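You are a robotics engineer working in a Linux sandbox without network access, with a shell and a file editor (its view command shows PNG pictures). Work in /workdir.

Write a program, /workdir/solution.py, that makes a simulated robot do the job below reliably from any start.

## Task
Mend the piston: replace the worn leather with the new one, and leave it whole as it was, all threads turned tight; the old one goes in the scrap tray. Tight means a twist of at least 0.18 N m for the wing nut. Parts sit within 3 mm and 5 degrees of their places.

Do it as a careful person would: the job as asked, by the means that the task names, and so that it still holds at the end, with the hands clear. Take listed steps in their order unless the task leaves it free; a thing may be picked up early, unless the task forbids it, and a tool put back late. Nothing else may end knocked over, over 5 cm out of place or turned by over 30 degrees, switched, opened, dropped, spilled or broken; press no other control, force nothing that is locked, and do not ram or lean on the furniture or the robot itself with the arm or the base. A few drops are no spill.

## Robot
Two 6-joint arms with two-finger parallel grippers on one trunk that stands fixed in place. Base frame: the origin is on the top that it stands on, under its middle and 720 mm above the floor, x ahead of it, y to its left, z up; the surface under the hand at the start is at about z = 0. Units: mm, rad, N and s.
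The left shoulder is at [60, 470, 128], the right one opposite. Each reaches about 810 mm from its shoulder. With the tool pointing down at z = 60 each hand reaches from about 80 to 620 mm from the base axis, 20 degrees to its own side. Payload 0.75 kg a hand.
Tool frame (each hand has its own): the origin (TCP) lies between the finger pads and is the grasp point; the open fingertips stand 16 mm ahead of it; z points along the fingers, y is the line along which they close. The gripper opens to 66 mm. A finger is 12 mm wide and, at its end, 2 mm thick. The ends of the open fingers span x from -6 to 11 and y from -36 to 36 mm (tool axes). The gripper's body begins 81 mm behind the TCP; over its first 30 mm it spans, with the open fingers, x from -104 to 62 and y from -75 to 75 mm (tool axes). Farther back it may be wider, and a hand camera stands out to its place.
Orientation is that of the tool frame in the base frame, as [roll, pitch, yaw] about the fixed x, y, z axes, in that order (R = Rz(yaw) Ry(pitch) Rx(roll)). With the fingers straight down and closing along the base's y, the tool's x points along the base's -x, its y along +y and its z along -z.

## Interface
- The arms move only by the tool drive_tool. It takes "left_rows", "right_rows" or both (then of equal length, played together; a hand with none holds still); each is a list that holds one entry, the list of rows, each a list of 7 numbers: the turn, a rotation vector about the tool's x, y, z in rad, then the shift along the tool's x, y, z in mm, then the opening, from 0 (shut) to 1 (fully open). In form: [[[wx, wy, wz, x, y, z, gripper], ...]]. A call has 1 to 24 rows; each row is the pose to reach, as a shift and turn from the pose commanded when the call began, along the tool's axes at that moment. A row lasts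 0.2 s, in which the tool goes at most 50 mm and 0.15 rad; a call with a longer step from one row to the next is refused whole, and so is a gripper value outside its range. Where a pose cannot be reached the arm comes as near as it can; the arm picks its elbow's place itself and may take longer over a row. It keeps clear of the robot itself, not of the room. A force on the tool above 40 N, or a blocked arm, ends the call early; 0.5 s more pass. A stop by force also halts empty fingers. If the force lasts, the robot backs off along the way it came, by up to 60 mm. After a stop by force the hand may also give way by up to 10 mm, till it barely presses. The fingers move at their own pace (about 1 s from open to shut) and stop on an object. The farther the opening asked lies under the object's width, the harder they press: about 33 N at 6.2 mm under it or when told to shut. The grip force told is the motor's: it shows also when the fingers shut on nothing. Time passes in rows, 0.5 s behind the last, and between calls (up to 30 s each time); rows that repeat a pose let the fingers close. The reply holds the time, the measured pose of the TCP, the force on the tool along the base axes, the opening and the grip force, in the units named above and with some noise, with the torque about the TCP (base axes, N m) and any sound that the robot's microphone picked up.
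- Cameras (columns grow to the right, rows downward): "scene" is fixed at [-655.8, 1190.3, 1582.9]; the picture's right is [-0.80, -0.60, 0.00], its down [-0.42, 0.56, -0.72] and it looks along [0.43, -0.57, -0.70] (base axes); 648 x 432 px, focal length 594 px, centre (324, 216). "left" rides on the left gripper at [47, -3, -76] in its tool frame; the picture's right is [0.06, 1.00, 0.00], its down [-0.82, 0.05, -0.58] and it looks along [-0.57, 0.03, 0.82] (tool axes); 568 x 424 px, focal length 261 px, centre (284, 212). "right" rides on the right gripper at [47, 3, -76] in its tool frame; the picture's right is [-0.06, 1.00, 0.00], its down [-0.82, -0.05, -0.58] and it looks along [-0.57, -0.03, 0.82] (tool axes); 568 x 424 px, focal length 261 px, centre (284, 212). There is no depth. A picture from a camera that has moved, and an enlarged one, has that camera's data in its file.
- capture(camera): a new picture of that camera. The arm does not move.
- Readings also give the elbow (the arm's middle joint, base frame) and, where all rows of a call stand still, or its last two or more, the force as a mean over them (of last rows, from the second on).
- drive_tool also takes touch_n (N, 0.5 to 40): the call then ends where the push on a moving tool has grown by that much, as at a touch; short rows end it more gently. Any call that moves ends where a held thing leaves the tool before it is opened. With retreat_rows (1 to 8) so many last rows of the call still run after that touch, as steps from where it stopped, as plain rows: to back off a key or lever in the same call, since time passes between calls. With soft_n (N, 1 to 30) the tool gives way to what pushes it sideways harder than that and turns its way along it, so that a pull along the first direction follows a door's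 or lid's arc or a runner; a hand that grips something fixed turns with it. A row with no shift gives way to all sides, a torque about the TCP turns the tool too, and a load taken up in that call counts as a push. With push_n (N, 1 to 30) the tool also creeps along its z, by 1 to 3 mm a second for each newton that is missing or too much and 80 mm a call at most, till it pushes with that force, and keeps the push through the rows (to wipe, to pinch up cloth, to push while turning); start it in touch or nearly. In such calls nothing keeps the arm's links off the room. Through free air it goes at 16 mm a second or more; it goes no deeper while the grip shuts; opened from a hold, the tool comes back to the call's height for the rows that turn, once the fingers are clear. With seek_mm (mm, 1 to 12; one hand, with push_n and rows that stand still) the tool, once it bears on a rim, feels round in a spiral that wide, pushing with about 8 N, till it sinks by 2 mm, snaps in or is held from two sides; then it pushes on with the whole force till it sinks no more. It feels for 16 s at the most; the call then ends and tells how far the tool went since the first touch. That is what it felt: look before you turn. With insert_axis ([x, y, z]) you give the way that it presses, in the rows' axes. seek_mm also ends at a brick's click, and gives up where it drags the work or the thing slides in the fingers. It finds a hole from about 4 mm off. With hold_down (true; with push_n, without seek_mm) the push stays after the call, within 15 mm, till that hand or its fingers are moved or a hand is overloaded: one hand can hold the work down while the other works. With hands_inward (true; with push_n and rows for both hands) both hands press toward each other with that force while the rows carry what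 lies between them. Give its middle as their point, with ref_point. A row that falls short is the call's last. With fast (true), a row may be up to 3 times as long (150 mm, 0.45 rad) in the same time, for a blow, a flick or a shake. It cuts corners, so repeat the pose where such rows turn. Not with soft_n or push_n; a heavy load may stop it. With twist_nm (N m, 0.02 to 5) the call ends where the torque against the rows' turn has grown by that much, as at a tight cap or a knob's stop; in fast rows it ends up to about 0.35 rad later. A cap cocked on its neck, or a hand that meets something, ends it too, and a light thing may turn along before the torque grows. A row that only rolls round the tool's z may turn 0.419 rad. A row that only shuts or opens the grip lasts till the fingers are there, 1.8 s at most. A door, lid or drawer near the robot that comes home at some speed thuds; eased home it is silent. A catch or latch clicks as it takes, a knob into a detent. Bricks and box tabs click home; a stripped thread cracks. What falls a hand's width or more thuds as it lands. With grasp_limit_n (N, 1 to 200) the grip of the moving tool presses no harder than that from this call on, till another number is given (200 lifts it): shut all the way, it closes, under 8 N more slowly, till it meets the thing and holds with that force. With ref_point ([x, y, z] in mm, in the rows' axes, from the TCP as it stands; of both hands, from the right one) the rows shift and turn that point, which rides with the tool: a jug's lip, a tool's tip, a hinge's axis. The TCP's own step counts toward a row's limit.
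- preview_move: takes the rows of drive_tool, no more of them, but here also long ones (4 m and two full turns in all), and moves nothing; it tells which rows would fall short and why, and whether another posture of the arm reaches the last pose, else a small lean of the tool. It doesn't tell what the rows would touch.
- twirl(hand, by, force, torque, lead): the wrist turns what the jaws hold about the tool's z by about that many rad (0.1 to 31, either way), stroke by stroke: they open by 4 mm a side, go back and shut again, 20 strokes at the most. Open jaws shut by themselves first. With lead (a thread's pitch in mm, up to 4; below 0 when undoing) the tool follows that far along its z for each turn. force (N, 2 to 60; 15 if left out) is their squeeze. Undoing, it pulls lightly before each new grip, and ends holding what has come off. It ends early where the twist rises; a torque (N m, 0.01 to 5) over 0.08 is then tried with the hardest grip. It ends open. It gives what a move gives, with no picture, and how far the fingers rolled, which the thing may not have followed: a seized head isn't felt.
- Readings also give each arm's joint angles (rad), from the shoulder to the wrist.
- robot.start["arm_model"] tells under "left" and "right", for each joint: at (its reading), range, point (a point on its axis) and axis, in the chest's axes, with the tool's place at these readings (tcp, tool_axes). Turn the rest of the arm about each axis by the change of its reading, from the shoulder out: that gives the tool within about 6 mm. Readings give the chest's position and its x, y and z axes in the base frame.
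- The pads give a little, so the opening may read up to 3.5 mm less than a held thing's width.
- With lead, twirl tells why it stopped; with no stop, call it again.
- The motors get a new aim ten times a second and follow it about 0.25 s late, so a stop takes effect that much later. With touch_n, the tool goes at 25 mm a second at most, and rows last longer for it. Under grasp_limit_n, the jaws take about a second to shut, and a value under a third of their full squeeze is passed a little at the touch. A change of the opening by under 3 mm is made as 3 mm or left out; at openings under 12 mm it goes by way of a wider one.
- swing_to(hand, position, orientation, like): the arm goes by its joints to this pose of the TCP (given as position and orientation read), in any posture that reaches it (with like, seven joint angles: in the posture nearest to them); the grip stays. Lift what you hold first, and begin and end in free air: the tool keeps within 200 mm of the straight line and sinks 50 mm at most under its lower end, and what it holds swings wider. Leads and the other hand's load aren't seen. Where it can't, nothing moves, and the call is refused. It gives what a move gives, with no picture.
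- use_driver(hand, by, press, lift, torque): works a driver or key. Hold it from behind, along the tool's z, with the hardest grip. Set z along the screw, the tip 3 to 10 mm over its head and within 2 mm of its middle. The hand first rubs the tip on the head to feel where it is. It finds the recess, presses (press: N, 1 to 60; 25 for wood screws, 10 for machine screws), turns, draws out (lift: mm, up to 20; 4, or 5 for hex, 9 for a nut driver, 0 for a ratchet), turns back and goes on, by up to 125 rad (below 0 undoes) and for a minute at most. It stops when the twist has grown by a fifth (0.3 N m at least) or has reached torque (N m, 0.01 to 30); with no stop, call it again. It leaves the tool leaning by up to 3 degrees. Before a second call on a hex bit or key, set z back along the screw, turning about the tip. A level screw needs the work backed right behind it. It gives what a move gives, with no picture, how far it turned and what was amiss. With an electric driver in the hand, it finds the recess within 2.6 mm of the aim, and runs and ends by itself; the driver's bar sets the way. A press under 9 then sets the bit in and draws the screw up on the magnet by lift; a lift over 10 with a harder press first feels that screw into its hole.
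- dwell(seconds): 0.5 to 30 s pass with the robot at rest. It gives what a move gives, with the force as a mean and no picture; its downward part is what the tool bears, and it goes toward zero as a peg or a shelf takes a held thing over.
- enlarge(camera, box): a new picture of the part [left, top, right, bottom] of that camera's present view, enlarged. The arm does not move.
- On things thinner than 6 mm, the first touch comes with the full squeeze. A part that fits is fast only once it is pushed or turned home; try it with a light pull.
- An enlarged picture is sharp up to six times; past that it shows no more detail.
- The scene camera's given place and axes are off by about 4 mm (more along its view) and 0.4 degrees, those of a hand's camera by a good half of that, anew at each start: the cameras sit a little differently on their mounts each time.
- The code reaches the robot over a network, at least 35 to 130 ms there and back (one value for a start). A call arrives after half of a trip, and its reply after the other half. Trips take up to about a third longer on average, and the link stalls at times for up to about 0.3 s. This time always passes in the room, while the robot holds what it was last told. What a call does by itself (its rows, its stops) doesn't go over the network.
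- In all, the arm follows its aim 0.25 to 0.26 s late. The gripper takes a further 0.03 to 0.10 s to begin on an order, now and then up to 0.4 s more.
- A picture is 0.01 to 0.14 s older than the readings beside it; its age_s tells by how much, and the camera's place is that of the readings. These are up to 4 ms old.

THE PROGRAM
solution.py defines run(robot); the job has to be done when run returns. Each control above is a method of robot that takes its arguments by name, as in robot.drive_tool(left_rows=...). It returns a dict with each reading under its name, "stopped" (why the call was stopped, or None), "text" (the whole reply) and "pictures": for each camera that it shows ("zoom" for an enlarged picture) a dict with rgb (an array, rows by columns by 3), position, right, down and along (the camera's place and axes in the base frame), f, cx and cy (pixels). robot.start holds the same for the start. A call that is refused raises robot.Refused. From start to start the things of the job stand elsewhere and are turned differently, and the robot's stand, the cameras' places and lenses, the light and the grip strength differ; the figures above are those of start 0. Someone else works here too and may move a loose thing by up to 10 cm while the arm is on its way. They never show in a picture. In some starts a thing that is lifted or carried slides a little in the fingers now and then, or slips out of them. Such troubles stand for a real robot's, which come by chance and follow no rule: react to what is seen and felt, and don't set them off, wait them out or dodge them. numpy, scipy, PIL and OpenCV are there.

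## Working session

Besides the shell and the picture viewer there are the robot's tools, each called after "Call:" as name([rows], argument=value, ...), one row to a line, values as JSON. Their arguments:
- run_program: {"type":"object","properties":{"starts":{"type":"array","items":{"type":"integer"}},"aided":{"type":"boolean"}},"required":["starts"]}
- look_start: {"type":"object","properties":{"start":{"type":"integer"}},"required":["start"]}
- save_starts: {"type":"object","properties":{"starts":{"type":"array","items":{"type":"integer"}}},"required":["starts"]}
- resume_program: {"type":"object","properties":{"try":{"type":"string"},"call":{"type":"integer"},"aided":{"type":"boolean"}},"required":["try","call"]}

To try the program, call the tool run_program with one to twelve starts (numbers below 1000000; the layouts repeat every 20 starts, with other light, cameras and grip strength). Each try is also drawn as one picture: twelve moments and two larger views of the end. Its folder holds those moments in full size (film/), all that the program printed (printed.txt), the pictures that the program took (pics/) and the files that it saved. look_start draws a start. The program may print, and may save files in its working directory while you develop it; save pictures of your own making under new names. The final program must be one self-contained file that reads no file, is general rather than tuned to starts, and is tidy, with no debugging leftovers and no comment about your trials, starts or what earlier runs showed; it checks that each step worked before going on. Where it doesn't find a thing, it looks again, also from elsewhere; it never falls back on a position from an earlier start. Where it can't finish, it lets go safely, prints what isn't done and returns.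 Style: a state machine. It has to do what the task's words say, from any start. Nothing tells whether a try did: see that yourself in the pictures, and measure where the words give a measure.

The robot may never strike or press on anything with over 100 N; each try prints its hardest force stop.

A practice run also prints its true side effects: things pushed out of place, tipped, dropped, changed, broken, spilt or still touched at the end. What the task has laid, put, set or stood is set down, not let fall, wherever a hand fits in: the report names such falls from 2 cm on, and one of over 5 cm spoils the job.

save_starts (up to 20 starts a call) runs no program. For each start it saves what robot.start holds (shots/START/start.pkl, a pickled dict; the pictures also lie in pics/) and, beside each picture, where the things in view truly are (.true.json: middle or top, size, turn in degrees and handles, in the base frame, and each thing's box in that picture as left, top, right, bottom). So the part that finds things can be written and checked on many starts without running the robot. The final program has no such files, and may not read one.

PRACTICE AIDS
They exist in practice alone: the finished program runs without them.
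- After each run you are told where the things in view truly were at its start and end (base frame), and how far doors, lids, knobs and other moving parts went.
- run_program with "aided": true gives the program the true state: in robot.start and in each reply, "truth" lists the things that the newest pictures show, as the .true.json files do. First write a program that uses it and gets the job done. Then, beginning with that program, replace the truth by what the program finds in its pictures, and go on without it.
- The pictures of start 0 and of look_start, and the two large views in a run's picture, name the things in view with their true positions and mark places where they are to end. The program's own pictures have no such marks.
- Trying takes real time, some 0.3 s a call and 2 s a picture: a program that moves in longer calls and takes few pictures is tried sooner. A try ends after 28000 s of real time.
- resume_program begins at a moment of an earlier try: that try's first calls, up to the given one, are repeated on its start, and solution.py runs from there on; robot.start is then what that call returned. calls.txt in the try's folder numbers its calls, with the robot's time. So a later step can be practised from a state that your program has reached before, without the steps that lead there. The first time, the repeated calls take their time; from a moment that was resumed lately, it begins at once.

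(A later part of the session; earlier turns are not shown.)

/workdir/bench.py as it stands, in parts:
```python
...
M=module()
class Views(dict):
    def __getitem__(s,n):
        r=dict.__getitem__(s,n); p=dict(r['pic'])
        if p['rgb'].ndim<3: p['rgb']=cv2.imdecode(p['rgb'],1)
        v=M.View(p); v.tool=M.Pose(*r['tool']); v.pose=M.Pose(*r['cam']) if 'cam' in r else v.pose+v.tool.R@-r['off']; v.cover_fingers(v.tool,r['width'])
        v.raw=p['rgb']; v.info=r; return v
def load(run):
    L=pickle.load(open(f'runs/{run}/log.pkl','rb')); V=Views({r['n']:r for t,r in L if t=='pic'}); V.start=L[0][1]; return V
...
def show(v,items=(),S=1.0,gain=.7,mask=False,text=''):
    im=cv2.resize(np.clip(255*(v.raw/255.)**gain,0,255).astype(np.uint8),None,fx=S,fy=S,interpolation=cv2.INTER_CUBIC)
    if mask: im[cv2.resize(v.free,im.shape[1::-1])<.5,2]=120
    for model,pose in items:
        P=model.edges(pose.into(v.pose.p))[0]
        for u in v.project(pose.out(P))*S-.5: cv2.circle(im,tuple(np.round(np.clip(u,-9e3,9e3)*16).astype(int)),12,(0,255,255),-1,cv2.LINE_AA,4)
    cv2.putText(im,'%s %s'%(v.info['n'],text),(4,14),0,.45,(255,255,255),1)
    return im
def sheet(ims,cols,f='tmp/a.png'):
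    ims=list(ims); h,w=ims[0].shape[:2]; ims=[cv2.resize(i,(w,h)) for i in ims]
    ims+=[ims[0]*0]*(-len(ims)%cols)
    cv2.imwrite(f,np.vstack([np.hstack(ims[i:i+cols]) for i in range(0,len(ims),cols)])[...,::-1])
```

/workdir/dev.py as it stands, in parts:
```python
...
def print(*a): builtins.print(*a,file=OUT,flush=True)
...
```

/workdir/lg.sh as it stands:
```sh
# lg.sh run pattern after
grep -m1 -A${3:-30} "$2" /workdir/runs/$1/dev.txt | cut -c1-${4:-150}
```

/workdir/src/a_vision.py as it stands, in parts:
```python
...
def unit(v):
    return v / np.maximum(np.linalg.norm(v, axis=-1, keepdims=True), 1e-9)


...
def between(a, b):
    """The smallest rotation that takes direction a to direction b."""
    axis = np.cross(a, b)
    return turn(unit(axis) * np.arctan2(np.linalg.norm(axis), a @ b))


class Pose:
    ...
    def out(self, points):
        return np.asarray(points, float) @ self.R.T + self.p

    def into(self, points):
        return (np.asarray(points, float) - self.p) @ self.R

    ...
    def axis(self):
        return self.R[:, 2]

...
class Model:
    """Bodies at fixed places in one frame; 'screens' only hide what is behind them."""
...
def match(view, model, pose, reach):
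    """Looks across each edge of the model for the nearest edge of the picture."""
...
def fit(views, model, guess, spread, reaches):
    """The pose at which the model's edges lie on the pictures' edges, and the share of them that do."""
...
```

```bash
cd /workdir; grep -v "^  #" runs/017_start2/dev.txt | sed -n '/SCRAP_LEATHER/,$p' | cut -c1-170 | grep -v "^stand"
```

```text
STATE SCRAP_LEATHER 
see worn leather 0.88 0.93 [244.21 -24.59  71.94] [-0.28  0.3 ] tool [24.62  0.84 78.27] | true [247.0, -23.0, 79.0] y-99.0 t0
see worn leather 0.72 0.91 [245.19 -28.68 131.45] [-0.93  1.6 ] tool [ 6.41  0.09 25.66] | true [247.0, -23.0, 141.0] y-99.0 t0
tray 1.28 [198. 176.   0.] 
see worn leather 0.76 0.98 [197.19 179.2    6.53] [ 0.21 -0.41] tool [ 46.38  -0.68 121.31] | true [200.0, 180.0, 13.0] y-95.0 t0
STATE FIT_LEATHER 
see new leather 0.41 0.45 [246.8  -19.8   71.73] [ 0.62 -0.33] tool [-0.12 -1.54 79.51] | true [294.0, -185.0, 17.0] y-105.0 t0
see new leather 0.97 0.99 [ 293.46 -181.27    8.96] [ 0.33 -0.2 ] tool [ 1.22 -1.14 83.52] | true [294.0, -185.0, 17.0] y-105.0 t0
see new leather 0.97 0.99 [ 293.31 -181.43    8.72] [ 0.44 -0.29] tool [ 3.37 -0.32 55.41] | true [294.0, -185.0, 17.0] y-105.0 t0
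see new leather 0.70 0.71 [244.86 -20.11 129.93] [ 1.61 -0.14] tool [ 2.41 -0.24 25.1 ] | true [245.0, -24.0, 143.0] y-105.0 t0
see new leather 0.71 0.97 [246.1  -19.95 132.42] [-2.74 -0.47] tool [ 1.05  0.01 22.62] | true [245.0, -24.0, 143.0] y-105.0 t0
threading 112.36 [ -0.61  -0.01 112.36] | true [244.0, -22.0, 127.0] y-106.0 t3
seated 66.86 [ 0.44 -0.35 66.86] | true [245.0, -22.0, 85.0] y-109.0 t16
STATE FIT_LEATHER 
see new leather 0.87 0.75 [246.25 -18.54  72.74] [0.54 0.09] tool [ 4.35 -1.04 80.1 ] | true [245.0, -22.0, 85.0] y-108.0 t16
STATE FIT_FOLLOWER 
see follower 0.17 0.48 [247.33 -17.08  85.51] [0.21 0.17] tool [ 1.13  0.97 66.93] | true [215.0, -172.0, 23.0] y-101.0 t0
see follower 0.76 0.95 [ 214.9  -168.59    8.02] [ 0.45 -0.07] tool [ 2.79 -0.09 87.83] | true [215.0, -172.0, 23.0] y-101.0 t0
see follower 0.85 0.97 [ 214.73 -168.67    8.12] [ 0.45 -0.11] tool [ 4.39 -1.24 63.54] | true [215.0, -172.0, 23.0] y-101.0 t0
see follower 0.56 0.97 [245.37 -17.61 132.93] [-0.01  0.3 ] tool [ 2.5   0.03 29.91] | true [246.0, -22.0, 148.0] y-100.0 t0
threading 110.57 [ -0.32  -0.04 110.57] | true [246.0, -23.0, 127.0] y-100.0 t0
seated 71.77 [ 0.67  0.55 71.77] | true [247.0, -23.0, 89.0] y-101.0 t0
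STATE FIT_FOLLOWER 
see follower 0.70 0.97 [246.59 -18.15  74.28] [0.3  0.15] tool [ 1.59 -0.29 77.84] | true [247.0, -22.0, 89.0] y-101.0 t0
STATE FIT_NUT 
see wing nut 0.27 0.56 [245.11 -19.39 108.61] [-0.29  0.45] tool [ 3.44 -0.3  41.85] | true [205.0, -239.0, 19.0] y177.0 t0
see wing nut 0.61 0.86 [ 204.91 -235.51    8.45] [ 0.05 -0.07] tool [ 4.58  0.21 86.8 ] | true [205.0, -239.0, 19.0] y177.0 t0
see wing nut 0.51 0.87 [ 205.   -235.42    7.5 ] [0.09 0.08] tool [ 2.6  -0.72 53.97] | true [205.0, -239.0, 19.0] y177.0 t0
see wing nut 0.56 0.95 [244.32 -17.95 133.79] [ 0.93 -0.31] tool [ 2.97  0.03 18.94] | true [245.0, -22.0, 145.0] y177.0 t0
threading 115.38 [ -0.27  -0.48 115.38] | true [245.0, -23.0, 129.0] y177.0 t0
see wing nut 0.56 0.94 [244.81 -18.86 129.54] [0.14 0.27] tool [ 3.06  0.01 18.52] | true [245.0, -23.0, 140.0] y177.0 t1
threading 109.95 [  0.7   -0.   109.95] | true [247.0, -23.0, 122.0] y177.0 t0
seated 109.85 [  0.7    0.06 109.85] | true [247.0, -23.0, 122.0] y177.0 t0
STATE FIT_NUT 
see wing nut 0.72 0.95 [246.36 -18.09 110.88] [-0.24 -1.03] tool [ 1.6   1.31 42.24] | true [247.0, -23.0, 122.0] y177.0 t0
STATE SCREW_DOWN 
see wing nut 0.69 0.95 [246.45 -18.06 110.88] [-0.31 -1.05] tool [ 0.98  0.69 39.89] | true [247.0, -23.0, 122.0] y177.0 t0
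stroke True | true [247.0, -23.0, 122.0] y126.0 t0
stroke True | true [247.0, -23.0, 122.0] y-59.0 t0
stroke True | true [247.0, -23.0, 121.0] y121.0 t0
stroke True | true [247.0, -23.0, 120.0] y-63.0 t0
stroke True | true [247.0, -23.0, 120.0] y119.0 t0
stroke True | true [247.0, -23.0, 119.0] y-49.0 t0
stroke True | true [247.0, -23.0, 118.0] y115.0 t0
stroke True | true [247.0, -23.0, 118.0] y-62.0 t0
stroke True | true [247.0, -23.0, 117.0] y119.0 t0
stroke True | true [247.0, -23.0, 117.0] y-59.0 t0
stroke True | true [247.0, -23.0, 116.0] y120.0 t0
stroke True | true [247.0, -23.0, 115.0] y-59.0 t0
stroke False | true [247.0, -23.0, 115.0] y171.0 t0
STATE TIGHTEN 
see wing nut 0.50 0.90 [244.48 -18.1  108.21] [ 0.64 -0.23] tool [ 6.65 -3.63 49.8 ] | true [247.0, -23.0, 115.0] y171.0 t0
STATE SCREW_DOWN 
see wing nut 0.45 0.91 [244.33 -18.1  108.17] [ 0.58 -0.37] tool [ 5.45 -1.55 45.84] | true [247.0, -23.0, 115.0] y171.0 t0
stroke False | true [247.0, -23.0, 115.0] y159.0 t0
STATE TIGHTEN 
see wing nut 0.61 0.92 [245.28 -18.01 105.66] [ 0.27 -0.5 ] tool [ 4.82 -3.31 52.22] | true [247.0, -23.0, 115.0] y159.0 t0
Trying to tighten the wing nut: the fingers met something over the wing nut.
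STATE TIGHTEN 
see wing nut 0.64 0.92 [245.41 -18.24 105.46] [ 0.31 -0.41] tool [ 3.93 -3.65 47.1 ] | true [247.0, -23.0, 115.0] y159.0 t0
Trying to tighten the wing nut: the fingers met something over the wing nut.
STATE TIGHTEN 
see wing nut 0.64 0.93 [245.67 -18.14 105.17] [ 0.17 -0.43] tool [ 4.53 -2.78 46.77] | true [247.0, -23.0, 115.0] y159.0 t0
Trying to tighten the wing nut: the fingers met something over the wing nut.
STATE TIGHTEN 
see wing nut 0.60 0.92 [245.37 -18.18 105.33] [ 0.3  -0.33] tool [ 3.   -3.24 47.48] | true [247.0, -23.0, 115.0] y159.0 t0
Trying to tighten the wing nut: the fingers met something over the wing nut.
STATE TIGHTEN 
see wing nut 0.63 0.91 [245.78 -18.16 105.24] [ 0.19 -0.46] tool [ 4.79 -4.   50.12] | true [247.0, -23.0, 115.0] y159.0 t0
Trying to tighten the wing nut: the fingers met something over the wing nut.
Not done: tighten the wing nut; check the result
real 819 cpu 36
```

```bash
cd /workdir && grep -v "^  #" runs/017_start4/dev.txt | sed -n '/SCRAP_LEATHER/,$p' | cut -c1-170 | head -60
```

```text
STATE SCRAP_LEATHER 
stand 1.35 0.92 [189.24 -42.22 121.31] [2.44 0.48] 
stand 1.18 0.94 [191.36 -42.26 121.61] [-0.17  0.68] 
see worn leather 0.84 0.98 [191.26 -41.78  72.96] [ 0.1  -0.22] tool [24.31 -1.41 74.69] | true [190.0, -49.0, 79.0] y-89.0 t0
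see worn leather 0.67 0.98 [194.61 -48.7  137.03] [-0.79  2.88] tool [ 5.73  0.25 25.43] | true [192.0, -52.0, 146.0] y-88.0 t2
tray 1.18 [284. 142.   0.] 
see worn leather 0.75 0.98 [280.23 145.57   6.28] [ 0.11 -0.53] tool [ 47.51  -2.21 123.23] | true [281.0, 138.0, 13.0] y-71.0 t0
STATE FIT_LEATHER 
stand 1.70 0.95 [190.72 -50.38 120.65] [0.15 0.05] 
stand 1.64 0.96 [190.76 -50.37 120.7 ] [-0.1  -0.08] 
see new leather 0.44 0.46 [192.12 -49.02  71.8 ] [-0.03 -0.32] tool [ 1.06  2.55 80.28] | true [268.0, -197.0, 17.0] y78.0 t0
see new leather 0.97 0.97 [ 268.54 -198.18    9.11] [ 0.17 -0.16] tool [ 0.2   1.74 83.98] | true [268.0, -197.0, 17.0] y78.0 t0
see new leather 0.97 0.97 [ 268.65 -197.93    9.07] [ 0.23 -0.21] tool [ 2.93  1.71 54.87] | true [268.0, -197.0, 17.0] y78.0 t0
see new leather 0.75 0.96 [193.62 -50.51 129.17] [-4.91 -0.23] tool [ 0.15 -0.02 25.8 ] | true [190.0, -49.0, 141.0] y78.0 t0
threading 110.86 [ -1.22  -0.28 110.86] | true [187.0, -50.0, 127.0] y77.0 t1
seated 64.45 [-0.11  0.09 64.45] | true [185.0, -48.0, 122.0] y79.0 t35
STATE FIT_LEATHER 
stand 0.99 0.57 [190.45 -50.35 120.66] [-0.07  0.01] 
see new leather 0.44 0.44 [191.65 -51.85  77.91] [-1.95 -0.83] tool [ 3.77 -3.93 75.28] | true [185.0, -48.0, 122.0] y79.0 t35
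see new leather 0.54 0.52 [203.02 -50.57  72.7 ] [-0.55  0.01] tool [-10.12  -0.54  80.15] | true [185.0, -48.0, 122.0] y79.0 t35
scan new leather 0.34 0.26 0.45 [221.64 -50.95   6.63] | true [185.0, -48.0, 122.0] y79.0 t35
scan new leather 0.53 0.30 0.36 [ 305.68 -264.8     6.66] | true [185.0, -48.0, 122.0] y79.0 t35
scan new leather 0.36 0.20 0.32 [ 318.68 -271.59    6.68] | true [185.0, -48.0, 122.0] y79.0 t35
scan new leather 0.24 0.18 0.30 [ 286.59 -324.52    6.65] | true [185.0, -48.0, 122.0] y79.0 t35
scan new leather 0.23 0.16 0.26 [ 287.23 -121.07    6.66] | true [185.0, -48.0, 122.0] y79.0 t35
scan new leather 0.23 0.17 0.24 [ 229.78 -270.99    6.65] | true [185.0, -48.0, 122.0] y79.0 t35
scan new leather 0.22 0.12 0.25 [ 366.85 -170.71    6.65] | true [185.0, -48.0, 122.0] y79.0 t35
scan new leather 0.28 0.28 0.44 [261.02  81.32   6.68] | true [185.0, -48.0, 122.0] y79.0 t35
scan new leather 0.25 0.20 0.41 [422.68   7.23   6.66] | true [185.0, -48.0, 122.0] y79.0 t35
scan new leather 0.24 0.20 0.36 [ 375.98 -161.59    6.67] | true [185.0, -48.0, 122.0] y79.0 t35
scan new leather 0.24 0.18 0.33 [427.27  58.69   6.69] | true [185.0, -48.0, 122.0] y79.0 t35
scan new leather 0.24 0.21 0.39 [ 218.21 -114.4     6.68] | true [185.0, -48.0, 122.0] y79.0 t35
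scan new leather 0.24 0.14 0.22 [ 350.37 -163.6     6.69] | true [185.0, -48.0, 122.0] y79.0 t35
scan new leather 0.37 0.24 0.44 [233.61 -56.69   6.65] | true [185.0, -48.0, 122.0] y79.0 t35
scan new leather 0.30 0.22 0.45 [231.26 -49.32   6.67] | true [185.0, -48.0, 122.0] y79.0 t35
scan new leather 0.28 0.20 0.54 [22.37 -9.02  6.66] | true [185.0, -48.0, 122.0] y79.0 t35
scan new leather 0.26 0.16 0.30 [ 221.04 -117.71    6.7 ] | true [185.0, -48.0, 122.0] y79.0 t35
scan new leather 0.26 0.19 0.33 [176.32  39.64   6.65] | true [185.0, -48.0, 122.0] y79.0 t35
scan new leather 0.36 0.25 0.43 [217.87 -39.94   6.69] | true [185.0, -48.0, 122.0] y79.0 t35
scan new leather 0.35 0.24 0.41 [220.69 -59.44   6.62] | true [185.0, -48.0, 122.0] y79.0 t35
Trying to fit the new leather: the way is barred.
STATE FIT_LEATHER 
stand 1.12 0.54 [187.04 -49.8  120.04] [-1.7  0.3] 
stand 1.23 0.61 [190.26 -50.9  120.48] [ 0.16 -0.08] 
stand 1.07 0.57 [190.71 -50.55 120.8 ] [-0.16  0.03] 
see new leather 0.42 0.44 [190.63 -49.14  77.86] [ 0.46 -0.56] tool [ 2.64  1.85 78.36] | true [185.0, -48.0, 122.0] y79.0 t35
see new leather 0.54 0.55 [202.97 -50.38  73.53] [-0.91 -0.07] tool [-9.93  1.09 80.28] | true [185.0, -48.0, 122.0] y79.0 t35
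scan new leather 0.32 0.25 0.46 [221.67 -51.17   6.8 ] | true [185.0, -48.0, 122.0] y79.0 t35
scan new leather 0.55 0.30 0.34 [ 305.02 -265.88    6.81] | true [185.0, -48.0, 122.0] y79.0 t35
scan new leather 0.36 0.21 0.34 [ 318.22 -271.77    6.82] | true [185.0, -48.0, 122.0] y79.0 t35
scan new leather 0.25 0.18 0.28 [ 286.38 -327.77    6.81] | true [185.0, -48.0, 122.0] y79.0 t35
scan new leather 0.24 0.12 0.27 [ 365.54 -171.72    6.8 ] | true [185.0, -48.0, 122.0] y79.0 t35
scan new leather 0.23 0.18 0.34 [ 370.28 -274.92    6.83] | true [185.0, -48.0, 122.0] y79.0 t35
scan new leather 0.22 0.17 0.24 [ 229.5  -271.18    6.77] | true [185.0, -48.0, 122.0] y79.0 t35
scan new leather 0.29 0.29 0.43 [259.34  80.41   6.81] | true [185.0, -48.0, 122.0] y79.0 t35
scan new leather 0.27 0.20 0.42 [422.11   7.08   6.85] | true [185.0, -48.0, 122.0] y79.0 t35
scan new leather 0.24 0.20 0.39 [ 216.45 -113.97    6.8 ] | true [185.0, -48.0, 122.0] y79.0 t35
scan new leather 0.24 0.16 0.25 [ 352.23 -163.99    6.81] | true [185.0, -48.0, 122.0] y79.0 t35
scan new leather 0.23 0.19 0.35 [ 375.81 -162.1     6.8 ] | true [185.0, -48.0, 122.0] y79.0 t35
scan new leather 0.22 0.18 0.30 [427.23  59.72   6.81] | true [185.0, -48.0, 122.0] y79.0 t35
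```

```bash
cd /workdir && sh lg.sh 017_start4 "^threading" 22 160; echo; sh lg.sh 017_start2 "^threading" 26 160; echo;  grep "strain" runs/017_start*/dev.txt | grep take_off | cut -d: -f2 | cut -c1-150 | head -24
```

```text
threading 110.86 [ -1.22  -0.28 110.86] | true [187.0, -50.0, 127.0] y77.0 t1
  #335 slide<put_on<fit_part r t 433.5 p [191.8 -50.5 137.3] lead [ 1  0  1 -7 -9  0] F [-0.9 -0.6  8. ] Mz 0.02 q7 1.23 w 51.1 6.4
  #336 slide<put_on<fit_part r t 434.7 p [191.8 -50.4 134.7] lead [-3  5 -1 -4 -8 -7] F [-1.1  1.5  7.6] Mz 0.0 q7 1.23 w 51.0 6.4
  #337 slide<put_on<fit_part r t 435.9 p [191.8 -50.3 133.9] lead [ -2   9   1  -3 -11  -2] F [-1.4  0.6  8. ] Mz 0.03 q7 1.22 w 51.1 6.8
  #338 slide<put_on<fit_part r t 437.1 p [192.  -49.9 132.7] lead [ -1   7   5  -6 -14  -7] F [-2.8 -2.2  7.4] Mz 0.01 q7 1.23 w 51.1 6.5
  #339 slide<put_on<fit_part r t 438.3 p [192.1 -49.9 131.1] lead [ -2   7   7  -9 -13  -6] F [-1.   0.5  7.3] Mz -0.03 q7 1.23 w 51.0 6.2
  #340 slide<put_on<fit_part r t 439.4 p [193.4 -50.1 126.8] lead [-1  7  0 -5  0 -6] F [-0.5  2.9  7.2] Mz -0.01 q7 1.23 w 51.8 9.1
  #341 slide<put_on<fit_part r t 440.6 p [193.7 -50.1 126.1] lead [ 1  8  4  1 -6 -4] F [1.6 1.7 7. ] Mz -0.02 q7 1.22 w 53.4 8.5
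  #342 slide<put_on<fit_part r t 442.3 p [193.6 -50.3 124.3] lead [ 4  9  2  0 -2  1] F [2.1 2.5 7.2] Mz -0.01 q7 1.22 w 53.6 7.1
  #343 slide<put_on<fit_part r t 443.5 p [193.2 -50.2 122.9] lead [ 5 11 -1 -3  2 -2] F [2.  2.4 7.6] Mz -0.01 q7 1.22 w 53.8 7.1
  #344 slide<put_on<fit_part r t 444.7 p [193.1 -50.2 122.6] lead [ 6 11 -2 -4  2 -2] F [1.7 3.  6.1] Mz 0.01 q7 1.23 w 53.6 6.2
  #345 slide<put_on<fit_part r t 445.9 p [193.2 -50.1 121.6] lead [ 5 10  0  1 -2  0] F [ 1.2 -0.6  6.5] Mz 0.02 q7 1.22 w 53.8 6.8
  #346 slide<put_on<fit_part r t 447.1 p [193.2 -50.1 121.1] lead [ 0 10  2  1 -3 -2] F [1.1 1.8 6.5] Mz 0.01 q7 1.22 w 53.6 6.4
  #347 slide<put_on<fit_part r t 448.8 p [192.1 -49.8 115.3] lead [-1  3 -4 -1  6 -3] F [1.7 3.7 3.3] Mz -0.01 q7 1.22 w 51.5 3.1
  #348 slide<put_on<fit_part r t 449.9 p [192.2 -49.9 113.2] lead [-3  7  1  2 -3 -6] F [0.3 2.3 5.4] Mz 0.0 q7 1.22 w 50.8 4.1
  #349 slide<put_on<fit_part r t 451.6 p [192.5 -49.7 108.4] lead [-4  2 -1  1  1 -1] F [-0.1  3.8  5.1] Mz 0.02 q7 1.22 w 49.7 4.4
  #350 slide<put_on<fit_part r t 452.8 p [192.7 -49.7 106.7] lead [-5  5  3  0 -5 -5] F [-1.5  2.2  4.3] Mz -0.04 q7 1.22 w 49.4 3.8
  #351 slide<put_on<fit_part r t 454.5 p [192.6 -49.9 100.8] lead [ 0  2 -2 -3  4  0] F [-0.6  3.8  5.1] Mz -0.01 q7 1.22 w 48.1 4.3
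  #352 slide<put_on<fit_part r t 456.2 p [192.9 -49.6  97.7] lead [-1  3  2 -2 -2 -2] F [-0.5  2.2  5.2] Mz 0.01 q7 1.22 w 47.4 4.9
  #353 slide<put_on<fit_part r t 457.5 p [192.7 -50.1  92.8] lead [-1 -2  4  2 -4 -4] F [-1.4 -1.2  1.3] Mz -0.05 q7 1.22 w 46.7 1.7
seated 64.45 [-0.11  0.09 64.45] | true [185.0, -48.0, 122.0] y79.0 t35
  #354 let_go<put_on<fit_part r t 458.7 p [192.6 -50.   92.7] lead [  0 -12  -4  -2   0   0] F [0.2 0.4 0.9] Mz -0.03 q7 1.22 w 46.3 4.4
  #355 jaws<let_go<put_on r t 459.7 p [192.9 -50.1  92.7] lead [  0 -12  -3   1  -2   0] F [-0.  -0.3  0.2] Mz -0.03 q7 1.22 w 66.0 0.1

threading 112.36 [ -0.61  -0.01 112.36] | true [244.0, -22.0, 127.0] y-106.0 t3
  #343 slide<put_on<fit_part r t 420.4 p [247.2 -18.2 132.4] lead [-1  0 -5 -4  1  2] F [-1.2 -3.4  2.1] Mz -0.01 q7 1.18 w 51.7 5.6
  #344 slide<put_on<fit_part r t 421.6 p [247.7 -18.  131. ] lead [  1   2   6  -2 -10  -3] F [0.1 0.8 5.3] Mz -0.02 q7 1.18 w 51.4 4.9
  #345 slide<put_on<fit_part r t 422.7 p [247.9 -18.  126.4] lead [ 3  3  2 -2 -5 -2] F [0.6 1.  6.2] Mz -0.03 q7 1.18 w 51.4 4.9
  #346 slide<put_on<fit_part r t 423.9 p [247.9 -18.1 123.2] lead [ 4  5  2 -1 -4 -3] F [0.9 0.4 6. ] Mz -0.01 q7 1.18 w 51.4 4.9
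  #347 slide<put_on<fit_part r t 425.0 p [247.7 -18.  119.3] lead [ 5  6 -3 -2  2 -3] F [1.9 1.7 4.9] Mz -0.03 q7 1.18 w 51.4 5.1
  #348 slide<put_on<fit_part r t 426.2 p [247.5 -18.3 115.2] lead [ 5  8 -8 -1  6 -2] F [1.3 1.5 5.6] Mz -0.01 q7 1.18 w 51.7 5.1
  #349 slide<put_on<fit_part r t 427.3 p [247.5 -18.2 110.4] lead [ 1  1  0  2 -4 -3] F [-1.2 -1.6  3.6] Mz -0.02 q7 1.18 w 51.4 5.2
  #350 slide<put_on<fit_part r t 428.7 p [247.8 -18.2 106. ] lead [ 2  1 -1  1 -3  0] F [ 0.5 -2.8  4.6] Mz 0.03 q7 1.18 w 51.2 4.9
  #351 slide<put_on<fit_part r t 429.8 p [247.8 -18.1 104. ] lead [  3   2   6  -2 -10   0] F [ 0.7 -0.4  7.4] Mz 0.01 q7 1.18 w 51.4 4.5
  #352 slide<put_on<fit_part r t 431.5 p [247.8 -18.1  99. ] lead [ 4  2  3 -2 -6  1] F [2.5 1.1 4.6] Mz -0.05 q7 1.18 w 53.8 6.7
  #353 slide<put_on<fit_part r t 432.7 p [247.7 -18.3  96.4] lead [ 2  5  1 -1 -6 -1] F [-0.1  0.6  7. ] Mz -0.01 q7 1.18 w 53.8 7.1
  #354 slide<put_on<fit_part r t 433.8 p [247.5 -18.2  94.5] lead [ 2  7  1 -1 -8 -4] F [ 0.7 -1.8  7.1] Mz 0.01 q7 1.18 w 53.8 6.4
  #355 slide<put_on<fit_part r t 435.0 p [247.7 -18.3  91.8] lead [ 1  8 -4  0 -3  0] F [1.1 0.3 8.4] Mz 0.01 q7 1.18 w 53.8 6.7
  #356 slide<put_on<fit_part r t 436.1 p [247.8 -18.3  91.5] lead [  2   5 -12   2   1  -6] F [-2.9 -6.2  3.7] Mz -0.06 q7 1.19 w 53.8 6.4
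seated 66.86 [ 0.44 -0.35 66.86] | true [245.0, -22.0, 85.0] y-109.0 t16
  #357 let_go<put_on<fit_part r t 437.3 p [247.8 -18.2  91.5] lead [  1 -13  -8   1   1  -2] F [-0.7 -2.2 -0.6] Mz -0.02 q7 1.18 w 53.8 6.9
  #358 jaws<let_go<put_on r t 438.2 p [247.8 -18.2  91.5] lead [  1 -13  -8   1   1  -2] F [-0.6 -1.4  0.2] Mz 0.03 q7 1.18 w 65.7 0.2
  #359 slide<let_go<put_on r t 439.4 p [247.1 -18.2 100. ] lead [  0 -45 -16  -2   4  -2] F [-0.2 -1.8 -4.4] Mz -0.03 q7 1.18 w 65.7 0.1
  #360 slide<let_go<put_on r t 440.6 p [247.9 -18.2 112.3] lead [  1 -42 -20  -2   6  -3] F [-0.8 -0.6 -3.1] Mz -0.05 q7 1.18 w 65.7 0.1
  #361 slide<let_go<put_on r t 441.7 p [248.5 -17.9 114.8] lead [  1 -42 -21   1  10  -4] F [-0.9 -0.2 -3.2] Mz 0.01 q7 1.18 w 65.7 0.1
STATE FIT_LEATHER 
  #362 travel<visit_stand<fit_part r t 443.1 p [250.  -17.5 152.7] lead [  5 -44 -14  -2   0   2] F [ 0.9 -0.7 -4. ] Mz 0.01 q7 1.19 w 65.7 0.1
stand 1.42 0.84 [246.02 -18.55 120.11] [ 0.33 -0.05] 
see new leather 0.87 0.75 [246.25 -18.54  72.74] [0.54 0.09] tool [ 4.35 -1.04 80.1 ] | true [245.0, -22.0, 85.0] y-108.0 t16
STATE FIT_FOLLOWER 
  #367 travel<visit_stand<fit_part r t 445.1 p [248.6 -18.3 152.5] lead [  1 -42  -2  -1   0   2] F [2.5 7.8 0.5] Mz -0.03 q7 1.18 w 65.7 0.1

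  #256 strain<take_off<scrap_leather l t 328.9 p [244.5 -27.1  98.3] lead [  0 -48 -13   2  -1   1] F [ 1.4  0.9 -5.7] Mz 0.03 q7 -0.01 w 50.8 15.9
  #257 strain<take_off<scrap_leather l t 330.1 p [244.6 -27.  101. ] lead [ -1 -56 -12   0  -3   2] F [ 0.1  0.8 -7.4] Mz -0.02 q7 -0.02 w 50.8 15.4
  #258 strain<take_off<scrap_leather l t 331.2 p [244.9 -27.1 104.7] lead [  1 -60  -9  -2  -6   4] F [-0.7 -0.5 -6.9] Mz -0.03 q7 -0.02 w 50.8 15.5
  #259 strain<take_off<scrap_leather l t 332.4 p [244.7 -27.6 108.2] lead [  1 -63  -6   2  -7   1] F [ 0.1 -1.2 -5.6] Mz 0.02 q7 -0.02 w 50.8 15.9
  #260 strain<take_off<scrap_leather l t 333.5 p [244.7 -27.2 113.5] lead [ -1 -58 -10   3  -5   5] F [ 0.8 -2.5 -5. ] Mz -0.02 q7 -0.02 w 50.8 16.0
  #261 strain<take_off<scrap_leather l t 334.7 p [244.7 -27.2 115.9] lead [  0 -61  -9   1  -5  10] F [ 1.1  0.8 -7.7] Mz -0.04 q7 -0.02 w 50.8 15.8
  #262 strain<take_off<scrap_leather l t 335.8 p [245.  -27.1 120.8] lead [  1 -57 -15   1   2   3] F [-0.1 -1.  -5.9] Mz -0.01 q7 -0.02 w 50.8 16.2
  #263 strain<take_off<scrap_leather l t 337.0 p [245.2 -28.1 126.5] lead [  1 -59  -9   2  -6   5] F [-0.2  1.7 -6.4] Mz -0.02 q7 -0.02 w 50.8 16.2
  #264 strain<take_off<scrap_leather l t 338.1 p [245.1 -28.1 129.4] lead [ -1 -57 -10   3   5   5] F [ 1.3 -5.1 -5.8] Mz 0.04 q7 -0.02 w 50.8 15.9
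  #265 strain<take_off<scrap_leather l t 339.3 p [244.7 -26.9 132.1] lead [ -1 -59 -13   2   0   5] F [ 0.8 -0.9 -6.2] Mz -0.02 q7 -0.02 w 50.8 15.3
  #266 strain<take_off<scrap_leather l t 340.4 p [245.  -27.4 135.4] lead [  0 -59 -17   3   4  -1] F [-0.5  0.5 -7.1] Mz 0.01 q7 -0.01 w 50.8 15.9
  #267 strain<take_off<scrap_leather l t 341.6 p [244.9 -28.2 142.7] lead [  1 -57 -13   1  -1   7] F [ 0.8  0.2 -6. ] Mz -0.02 q7 -0.02 w 50.8 15.9
  #268 strain<take_off<scrap_leather l t 342.8 p [245.4 -27.6 151.5] lead [ -1 -46 -12   4  -1  -1] F [-0.4  0.3 -4. ] Mz -0.02 q7 -0.01 w 50.8 15.2
  #269 strain<take_off<scrap_leather l t 343.9 p [244.3 -27.5 156.6] lead [  0 -44 -15   1   1   6] F [-1.   0.1 -2.8] Mz 0.02 q7 -0.02 w 50.8 15.5
  #250 strain<take_off<scrap_leather l t 339.7 p [192.1 -43.8  98.3] lead [  0 -46 -19  -2   7   0] F [  0.7  -0.3 -11. ] Mz 0.02 q7 -0.03 w 49.1 15.5
  #251 strain<take_off<scrap_leather l t 340.9 p [191.7 -43.8 103.4] lead [  2 -51 -16  -1  -3   2] F [ 1.4 -0.6 -7.3] Mz -0.03 q7 -0.04 w 49.2 16.1
  #252 strain<take_off<scrap_leather l t 342.1 p [191.8 -44.  103.9] lead [  1 -59 -18  -2  -1   6] F [ 0.9 -3.5 -8.1] Mz -0.01 q7 -0.04 w 49.2 16.6
  #253 strain<take_off<scrap_leather l t 343.3 p [191.6 -43.7 106.6] lead [  1 -62 -21   0   0   5] F [ 0.4  0.4 -9.9] Mz -0.05 q7 -0.04 w 49.2 16.8
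  #254 strain<take_off<scrap_leather l t 344.5 p [191.6 -44.5 110.7] lead [  1 -65 -16  -2  -4   9] F [-0.6  2.  -9.6] Mz 0.0 q7 -0.04 w 49.2 16.3
  #255 strain<take_off<scrap_leather l t 345.7 p [191.3 -44.6 113.7] lead [  0 -66 -13   0  -3   2] F [ 0.1  0.8 -9.3] Mz 0.02 q7 -0.03 w 49.2 16.1
  #256 strain<take_off<scrap_leather l t 346.9 p [191.5 -44.  116. ] lead [ -2 -70 -10   1  -6  -1] F [ -0.7  -0.4 -10.3] Mz -0.01 q7 -0.03 w 49.2 15.
  #257 strain<take_off<scrap_leather l t 348.0 p [191.1 -44.2 119.8] lead [ -1 -72  -6  -2 -10   1] F [ -0.3   1.5 -10.4] Mz -0.01 q7 -0.03 w 49.2 16.
  #258 strain<take_off<scrap_leather l t 349.2 p [191.3 -44.6 121.6] lead [ -2 -72 -14  -2  -9   1] F [-0.3  0.8 -9.9] Mz 0.03 q7 -0.03 w 49.2 16.5
  #259 strain<take_off<scrap_leather l t 350.4 p [191.1 -44.3 126.2] lead [ -1 -72 -13  -4  -4   1] F [ 0.3 -1.8 -9.8] Mz -0.01 q7 -0.03 w 49.2 16.0
```

View /workdir/runs/017_start4/film.png

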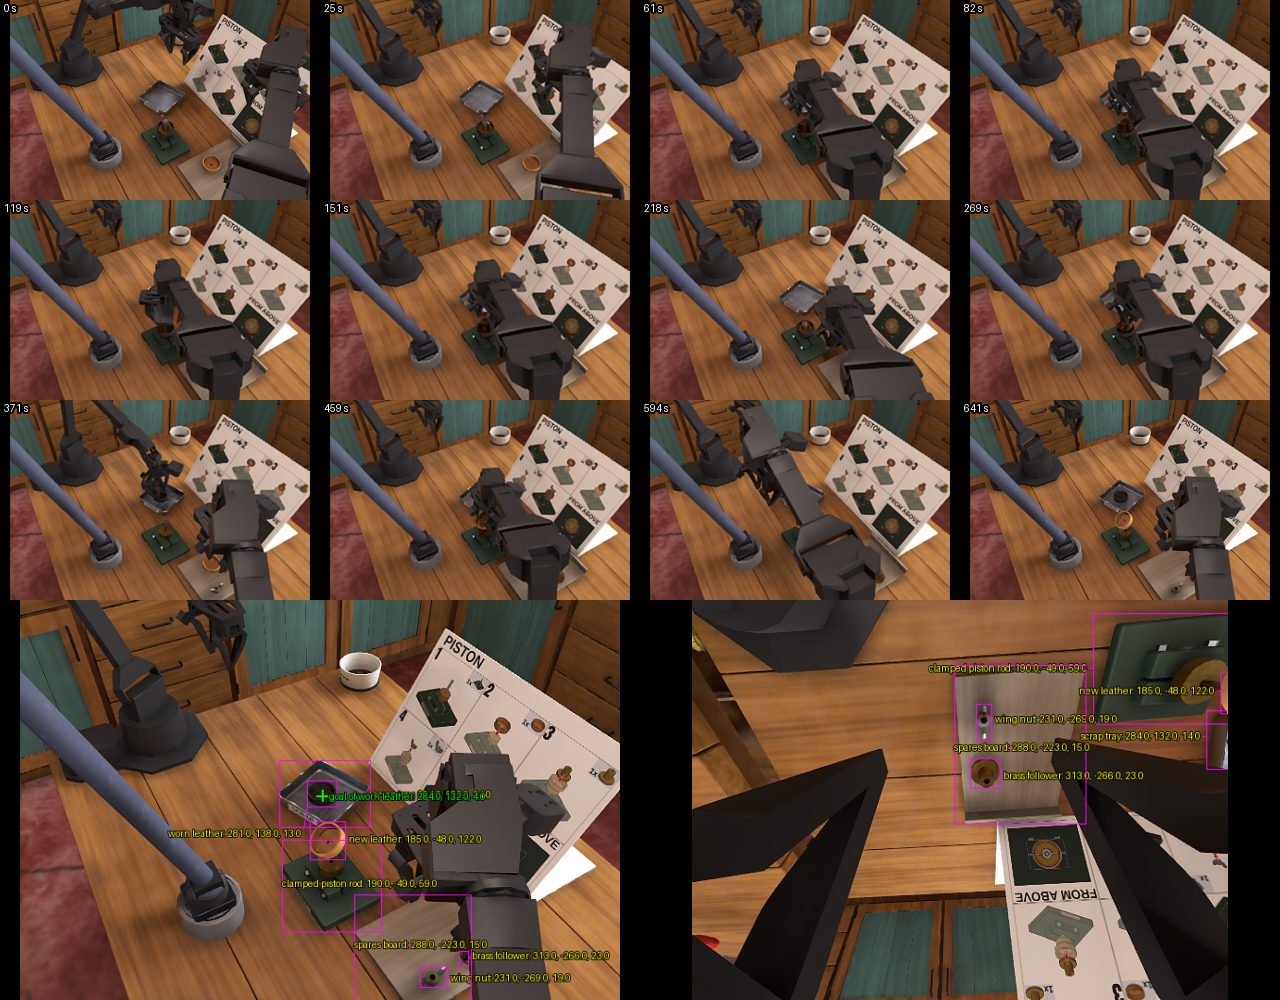

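```bash
cd /workdir && cat > t21.py <<'E'
from bench import *
ims=[]
for run in ('017_start2','017_start4'):
    V=load(run)
    ns=[n for n in V if 'in_hand' in dict.__getitem__(V,n)['who'] and dict.__getitem__(V,n)['width']>40]
    print(run,[(n,dict.__getitem__(V,n)['who'],dict.__getitem__(V,n)['width']) for n in ns])
    for n in (ns[1],ns[-1]):
        ims.append(show(V[n],S=1.1,gain=.6))
sheet(ims,2)
E
python t21.py
```

```text
017_start2 [(271, 'look<see<in_hand', 52.5), (272, 'zoom<see<in_hand', 52.5), (332, 'look<see<in_hand', 53.1), (333, 'zoom<see<in_hand', 53.1), (334, 'look<see<in_hand', 53.1), (335, 'zoom<see<in_hand', 53.1)]
017_start4 [(266, 'look<see<in_hand', 50.9), (267, 'zoom<see<in_hand', 50.9), (327, 'look<see<in_hand', 51.2), (328, 'zoom<see<in_hand', 51.2)]
```

View /workdir/tmp/a.png

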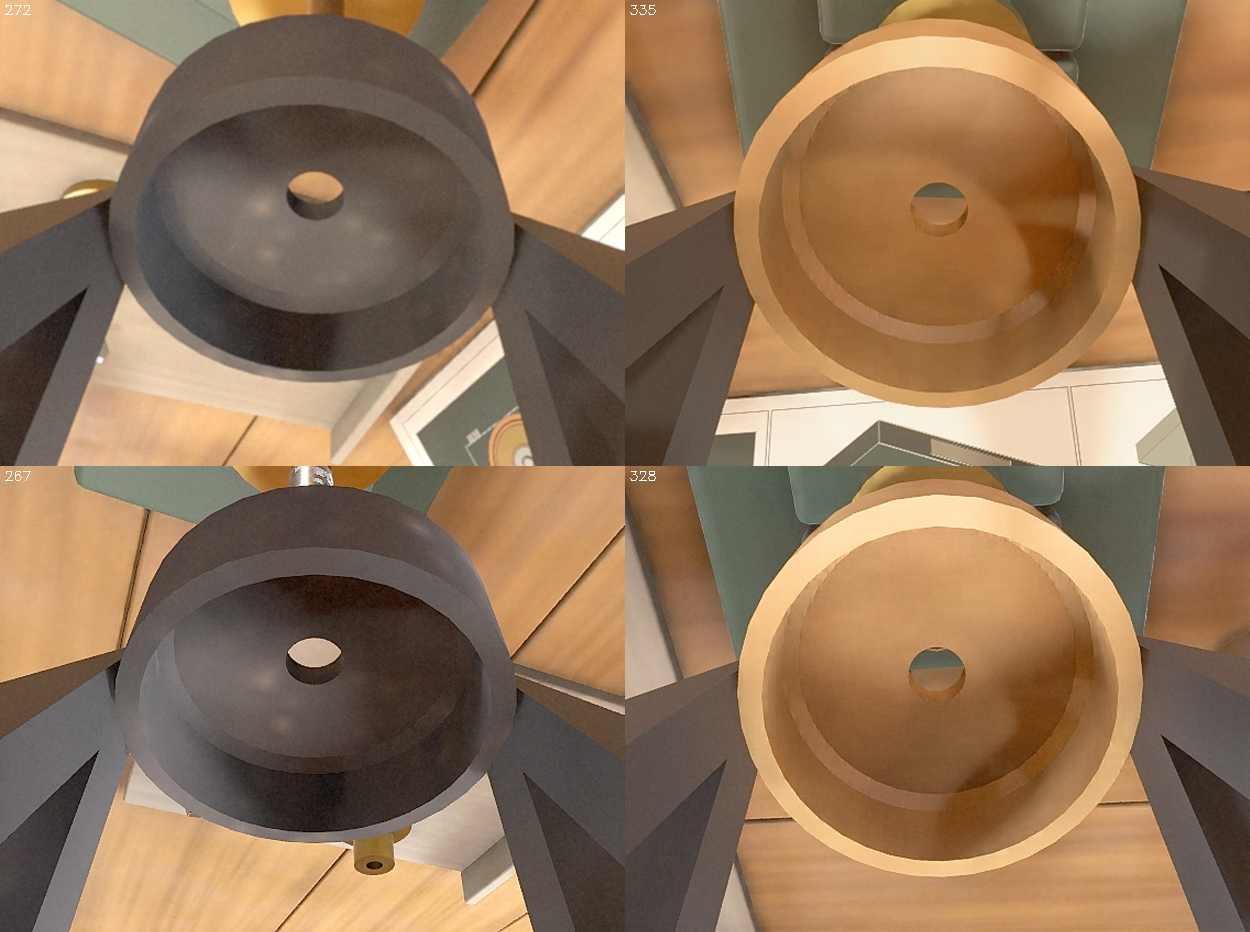

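```bash
cd /workdir && cat > t22.py <<'E'
from bench import *
class Sq:
    def __init__(s,b,sc): s.b,s.sc=b,np.array(sc)
    def holds(s,q): return s.b.holds(q/s.sc)
    def lines(s,eye):
        for p,t in s.b.lines(eye/s.sc): yield p*s.sc,M.unit(t*s.sc)
ims=[]
for run,ns in (('017_start2',(272,333,335)),('017_start4',(267,328))):
    V=load(run)
    for n in ns:
        v=V[n]; res=[]
        t=v.info['truth']['worn leather' if n<300 else 'new leather']
        R=v.tool.R@np.diag([-1,1,-1.]); R=M.between(R[:,2],M.UP)@R
        g=M.Pose(v.tool.out([2.8 if n>300 else 6,0,23 if n>300 else 25]),R)
        for sx in np.arange(.98,1.081,.01):
            for sy in np.arange(.90,1.011,.01):
                m=M.Model([(Sq(M.LEATHER,[sx,sy,1]),M.Pose())])
                p,sh=M.fit([v],m,g,[4,4,4,.1,.1,.05],[2.5,1.5,1.2,1,.8,.6,.5])
                J,e,w=M.match(v,m,p,.8)
                res.append((np.sum(w*np.minimum(np.abs(e),.5))/w.sum(),sx,sy,sh,p,m))
        res.sort(key=lambda r:r[0])
        print(run,n,v.info['width'],t['centre'],t['tilt'],t.get('size'))
        for r in res[:4]: print('   %.3f sx %.2f sy %.2f sh %.2f'%r[:4],v.tool.into(r[4].p),r[4].axis[:2]*57.3, 'hole',v.tool.into(r[4].out([0,0,4])))
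        if n in (328,335): ims.append(show(v,[(res[0][5],res[0][4])],S=1.1))
sheet(ims,2)
E
python t22.py
```

```text
017_start2 272 52.5 [247.0, -23.0, 141.0] 0 [56.0, 56.0, 18.0]
   0.084 sx 1.01 sy 0.96 sh 0.94 [ 8.43  0.12 22.68] [-0.09 -0.72] hole [ 7.19  0.1  18.88]
   0.084 sx 1.00 sy 0.95 sh 0.94 [ 8.74  0.12 22.04] [-0.15 -0.57] hole [ 7.51  0.1  18.23]
   0.084 sx 1.01 sy 0.95 sh 0.94 [ 8.77  0.12 22.07] [ 0.02 -1.03] hole [ 7.51  0.1  18.27]
   0.087 sx 1.02 sy 0.96 sh 0.93 [ 8.47  0.12 22.69] [ 0.1  -1.19] hole [ 7.2   0.1  18.89]
017_start2 333 53.1 [245.0, -24.0, 143.0] 0 [56.0, 56.0, 18.0]
   0.068 sx 1.01 sy 0.98 sh 0.95 [ 2.27  0.03 21.28] [ 0.12 -0.11] hole [ 2.24 -0.   17.28]
   0.068 sx 1.03 sy 0.99 sh 0.96 [ 1.96 -0.02 22.08] [ 1.02 -0.07] hole [ 1.86 -0.04 18.08]
   0.069 sx 0.99 sy 0.97 sh 0.97 [ 2.59  0.07 20.46] [-0.82 -0.16] hole [ 2.61  0.04 16.46]
   0.069 sx 0.98 sy 0.96 sh 0.97 [ 2.93  0.1  19.76] [-1.02 -0.15] hole [ 2.97  0.07 15.76]
017_start2 335 53.1 [245.0, -24.0, 143.0] 0 [56.0, 56.0, 18.0]
   0.070 sx 0.99 sy 0.97 sh 0.96 [ 2.58  0.07 20.47] [-0.86 -0.17] hole [ 2.61  0.04 16.47]
   0.070 sx 1.00 sy 0.97 sh 0.97 [ 2.6   0.06 20.61] [-0.15 -0.1 ] hole [ 2.58  0.03 16.61]
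   0.070 sx 1.03 sy 0.99 sh 0.95 [ 1.95 -0.03 22.1 ] [ 0.97 -0.03] hole [ 1.86 -0.05 18.1 ]
   0.070 sx 0.98 sy 0.96 sh 0.96 [ 2.93  0.1  19.76] [-1.06 -0.15] hole [ 2.97  0.07 15.76]
017_start4 267 50.9 [192.0, -52.0, 146.0] 2 [56.0, 56.0, 18.0]
   0.087 sx 1.00 sy 0.95 sh 0.96 [ 7.83  0.07 22.13] [-0.47  0.83] hole [ 6.68  0.06 18.3 ]
   0.087 sx 0.99 sy 0.96 sh 0.97 [ 7.5   0.1  22.62] [-0.61  1.57] hole [ 6.4   0.1  18.77]
   0.088 sx 0.98 sy 0.96 sh 0.96 [ 7.47  0.09 22.6 ] [-0.69  2.08] hole [ 6.4   0.1  18.74]
   0.089 sx 1.05 sy 0.96 sh 0.96 [ 7.64  0.11 22.78] [-0.19 -1.21] hole [ 6.35  0.09 18.99]
017_start4 328 51.2 [190.0, -49.0, 141.0] 0 [56.0, 56.0, 18.0]
   0.061 sx 0.98 sy 0.94 sh 0.98 [ 3.15 -0.06 21.31] [-1.05 -0.17] hole [ 3.2  -0.08 17.31]
   0.061 sx 0.99 sy 0.95 sh 0.98 [ 2.78 -0.06 22.04] [-0.92 -0.15] hole [ 2.82 -0.08 18.04]
   0.062 sx 0.99 sy 0.94 sh 0.98 [ 3.18 -0.05 21.45] [-0.28 -0.22] hole [ 3.18 -0.08 17.45]
   0.062 sx 1.00 sy 0.95 sh 0.98 [ 2.83 -0.05 22.15] [-0.11 -0.21] hole [ 2.82 -0.08 18.15]
```

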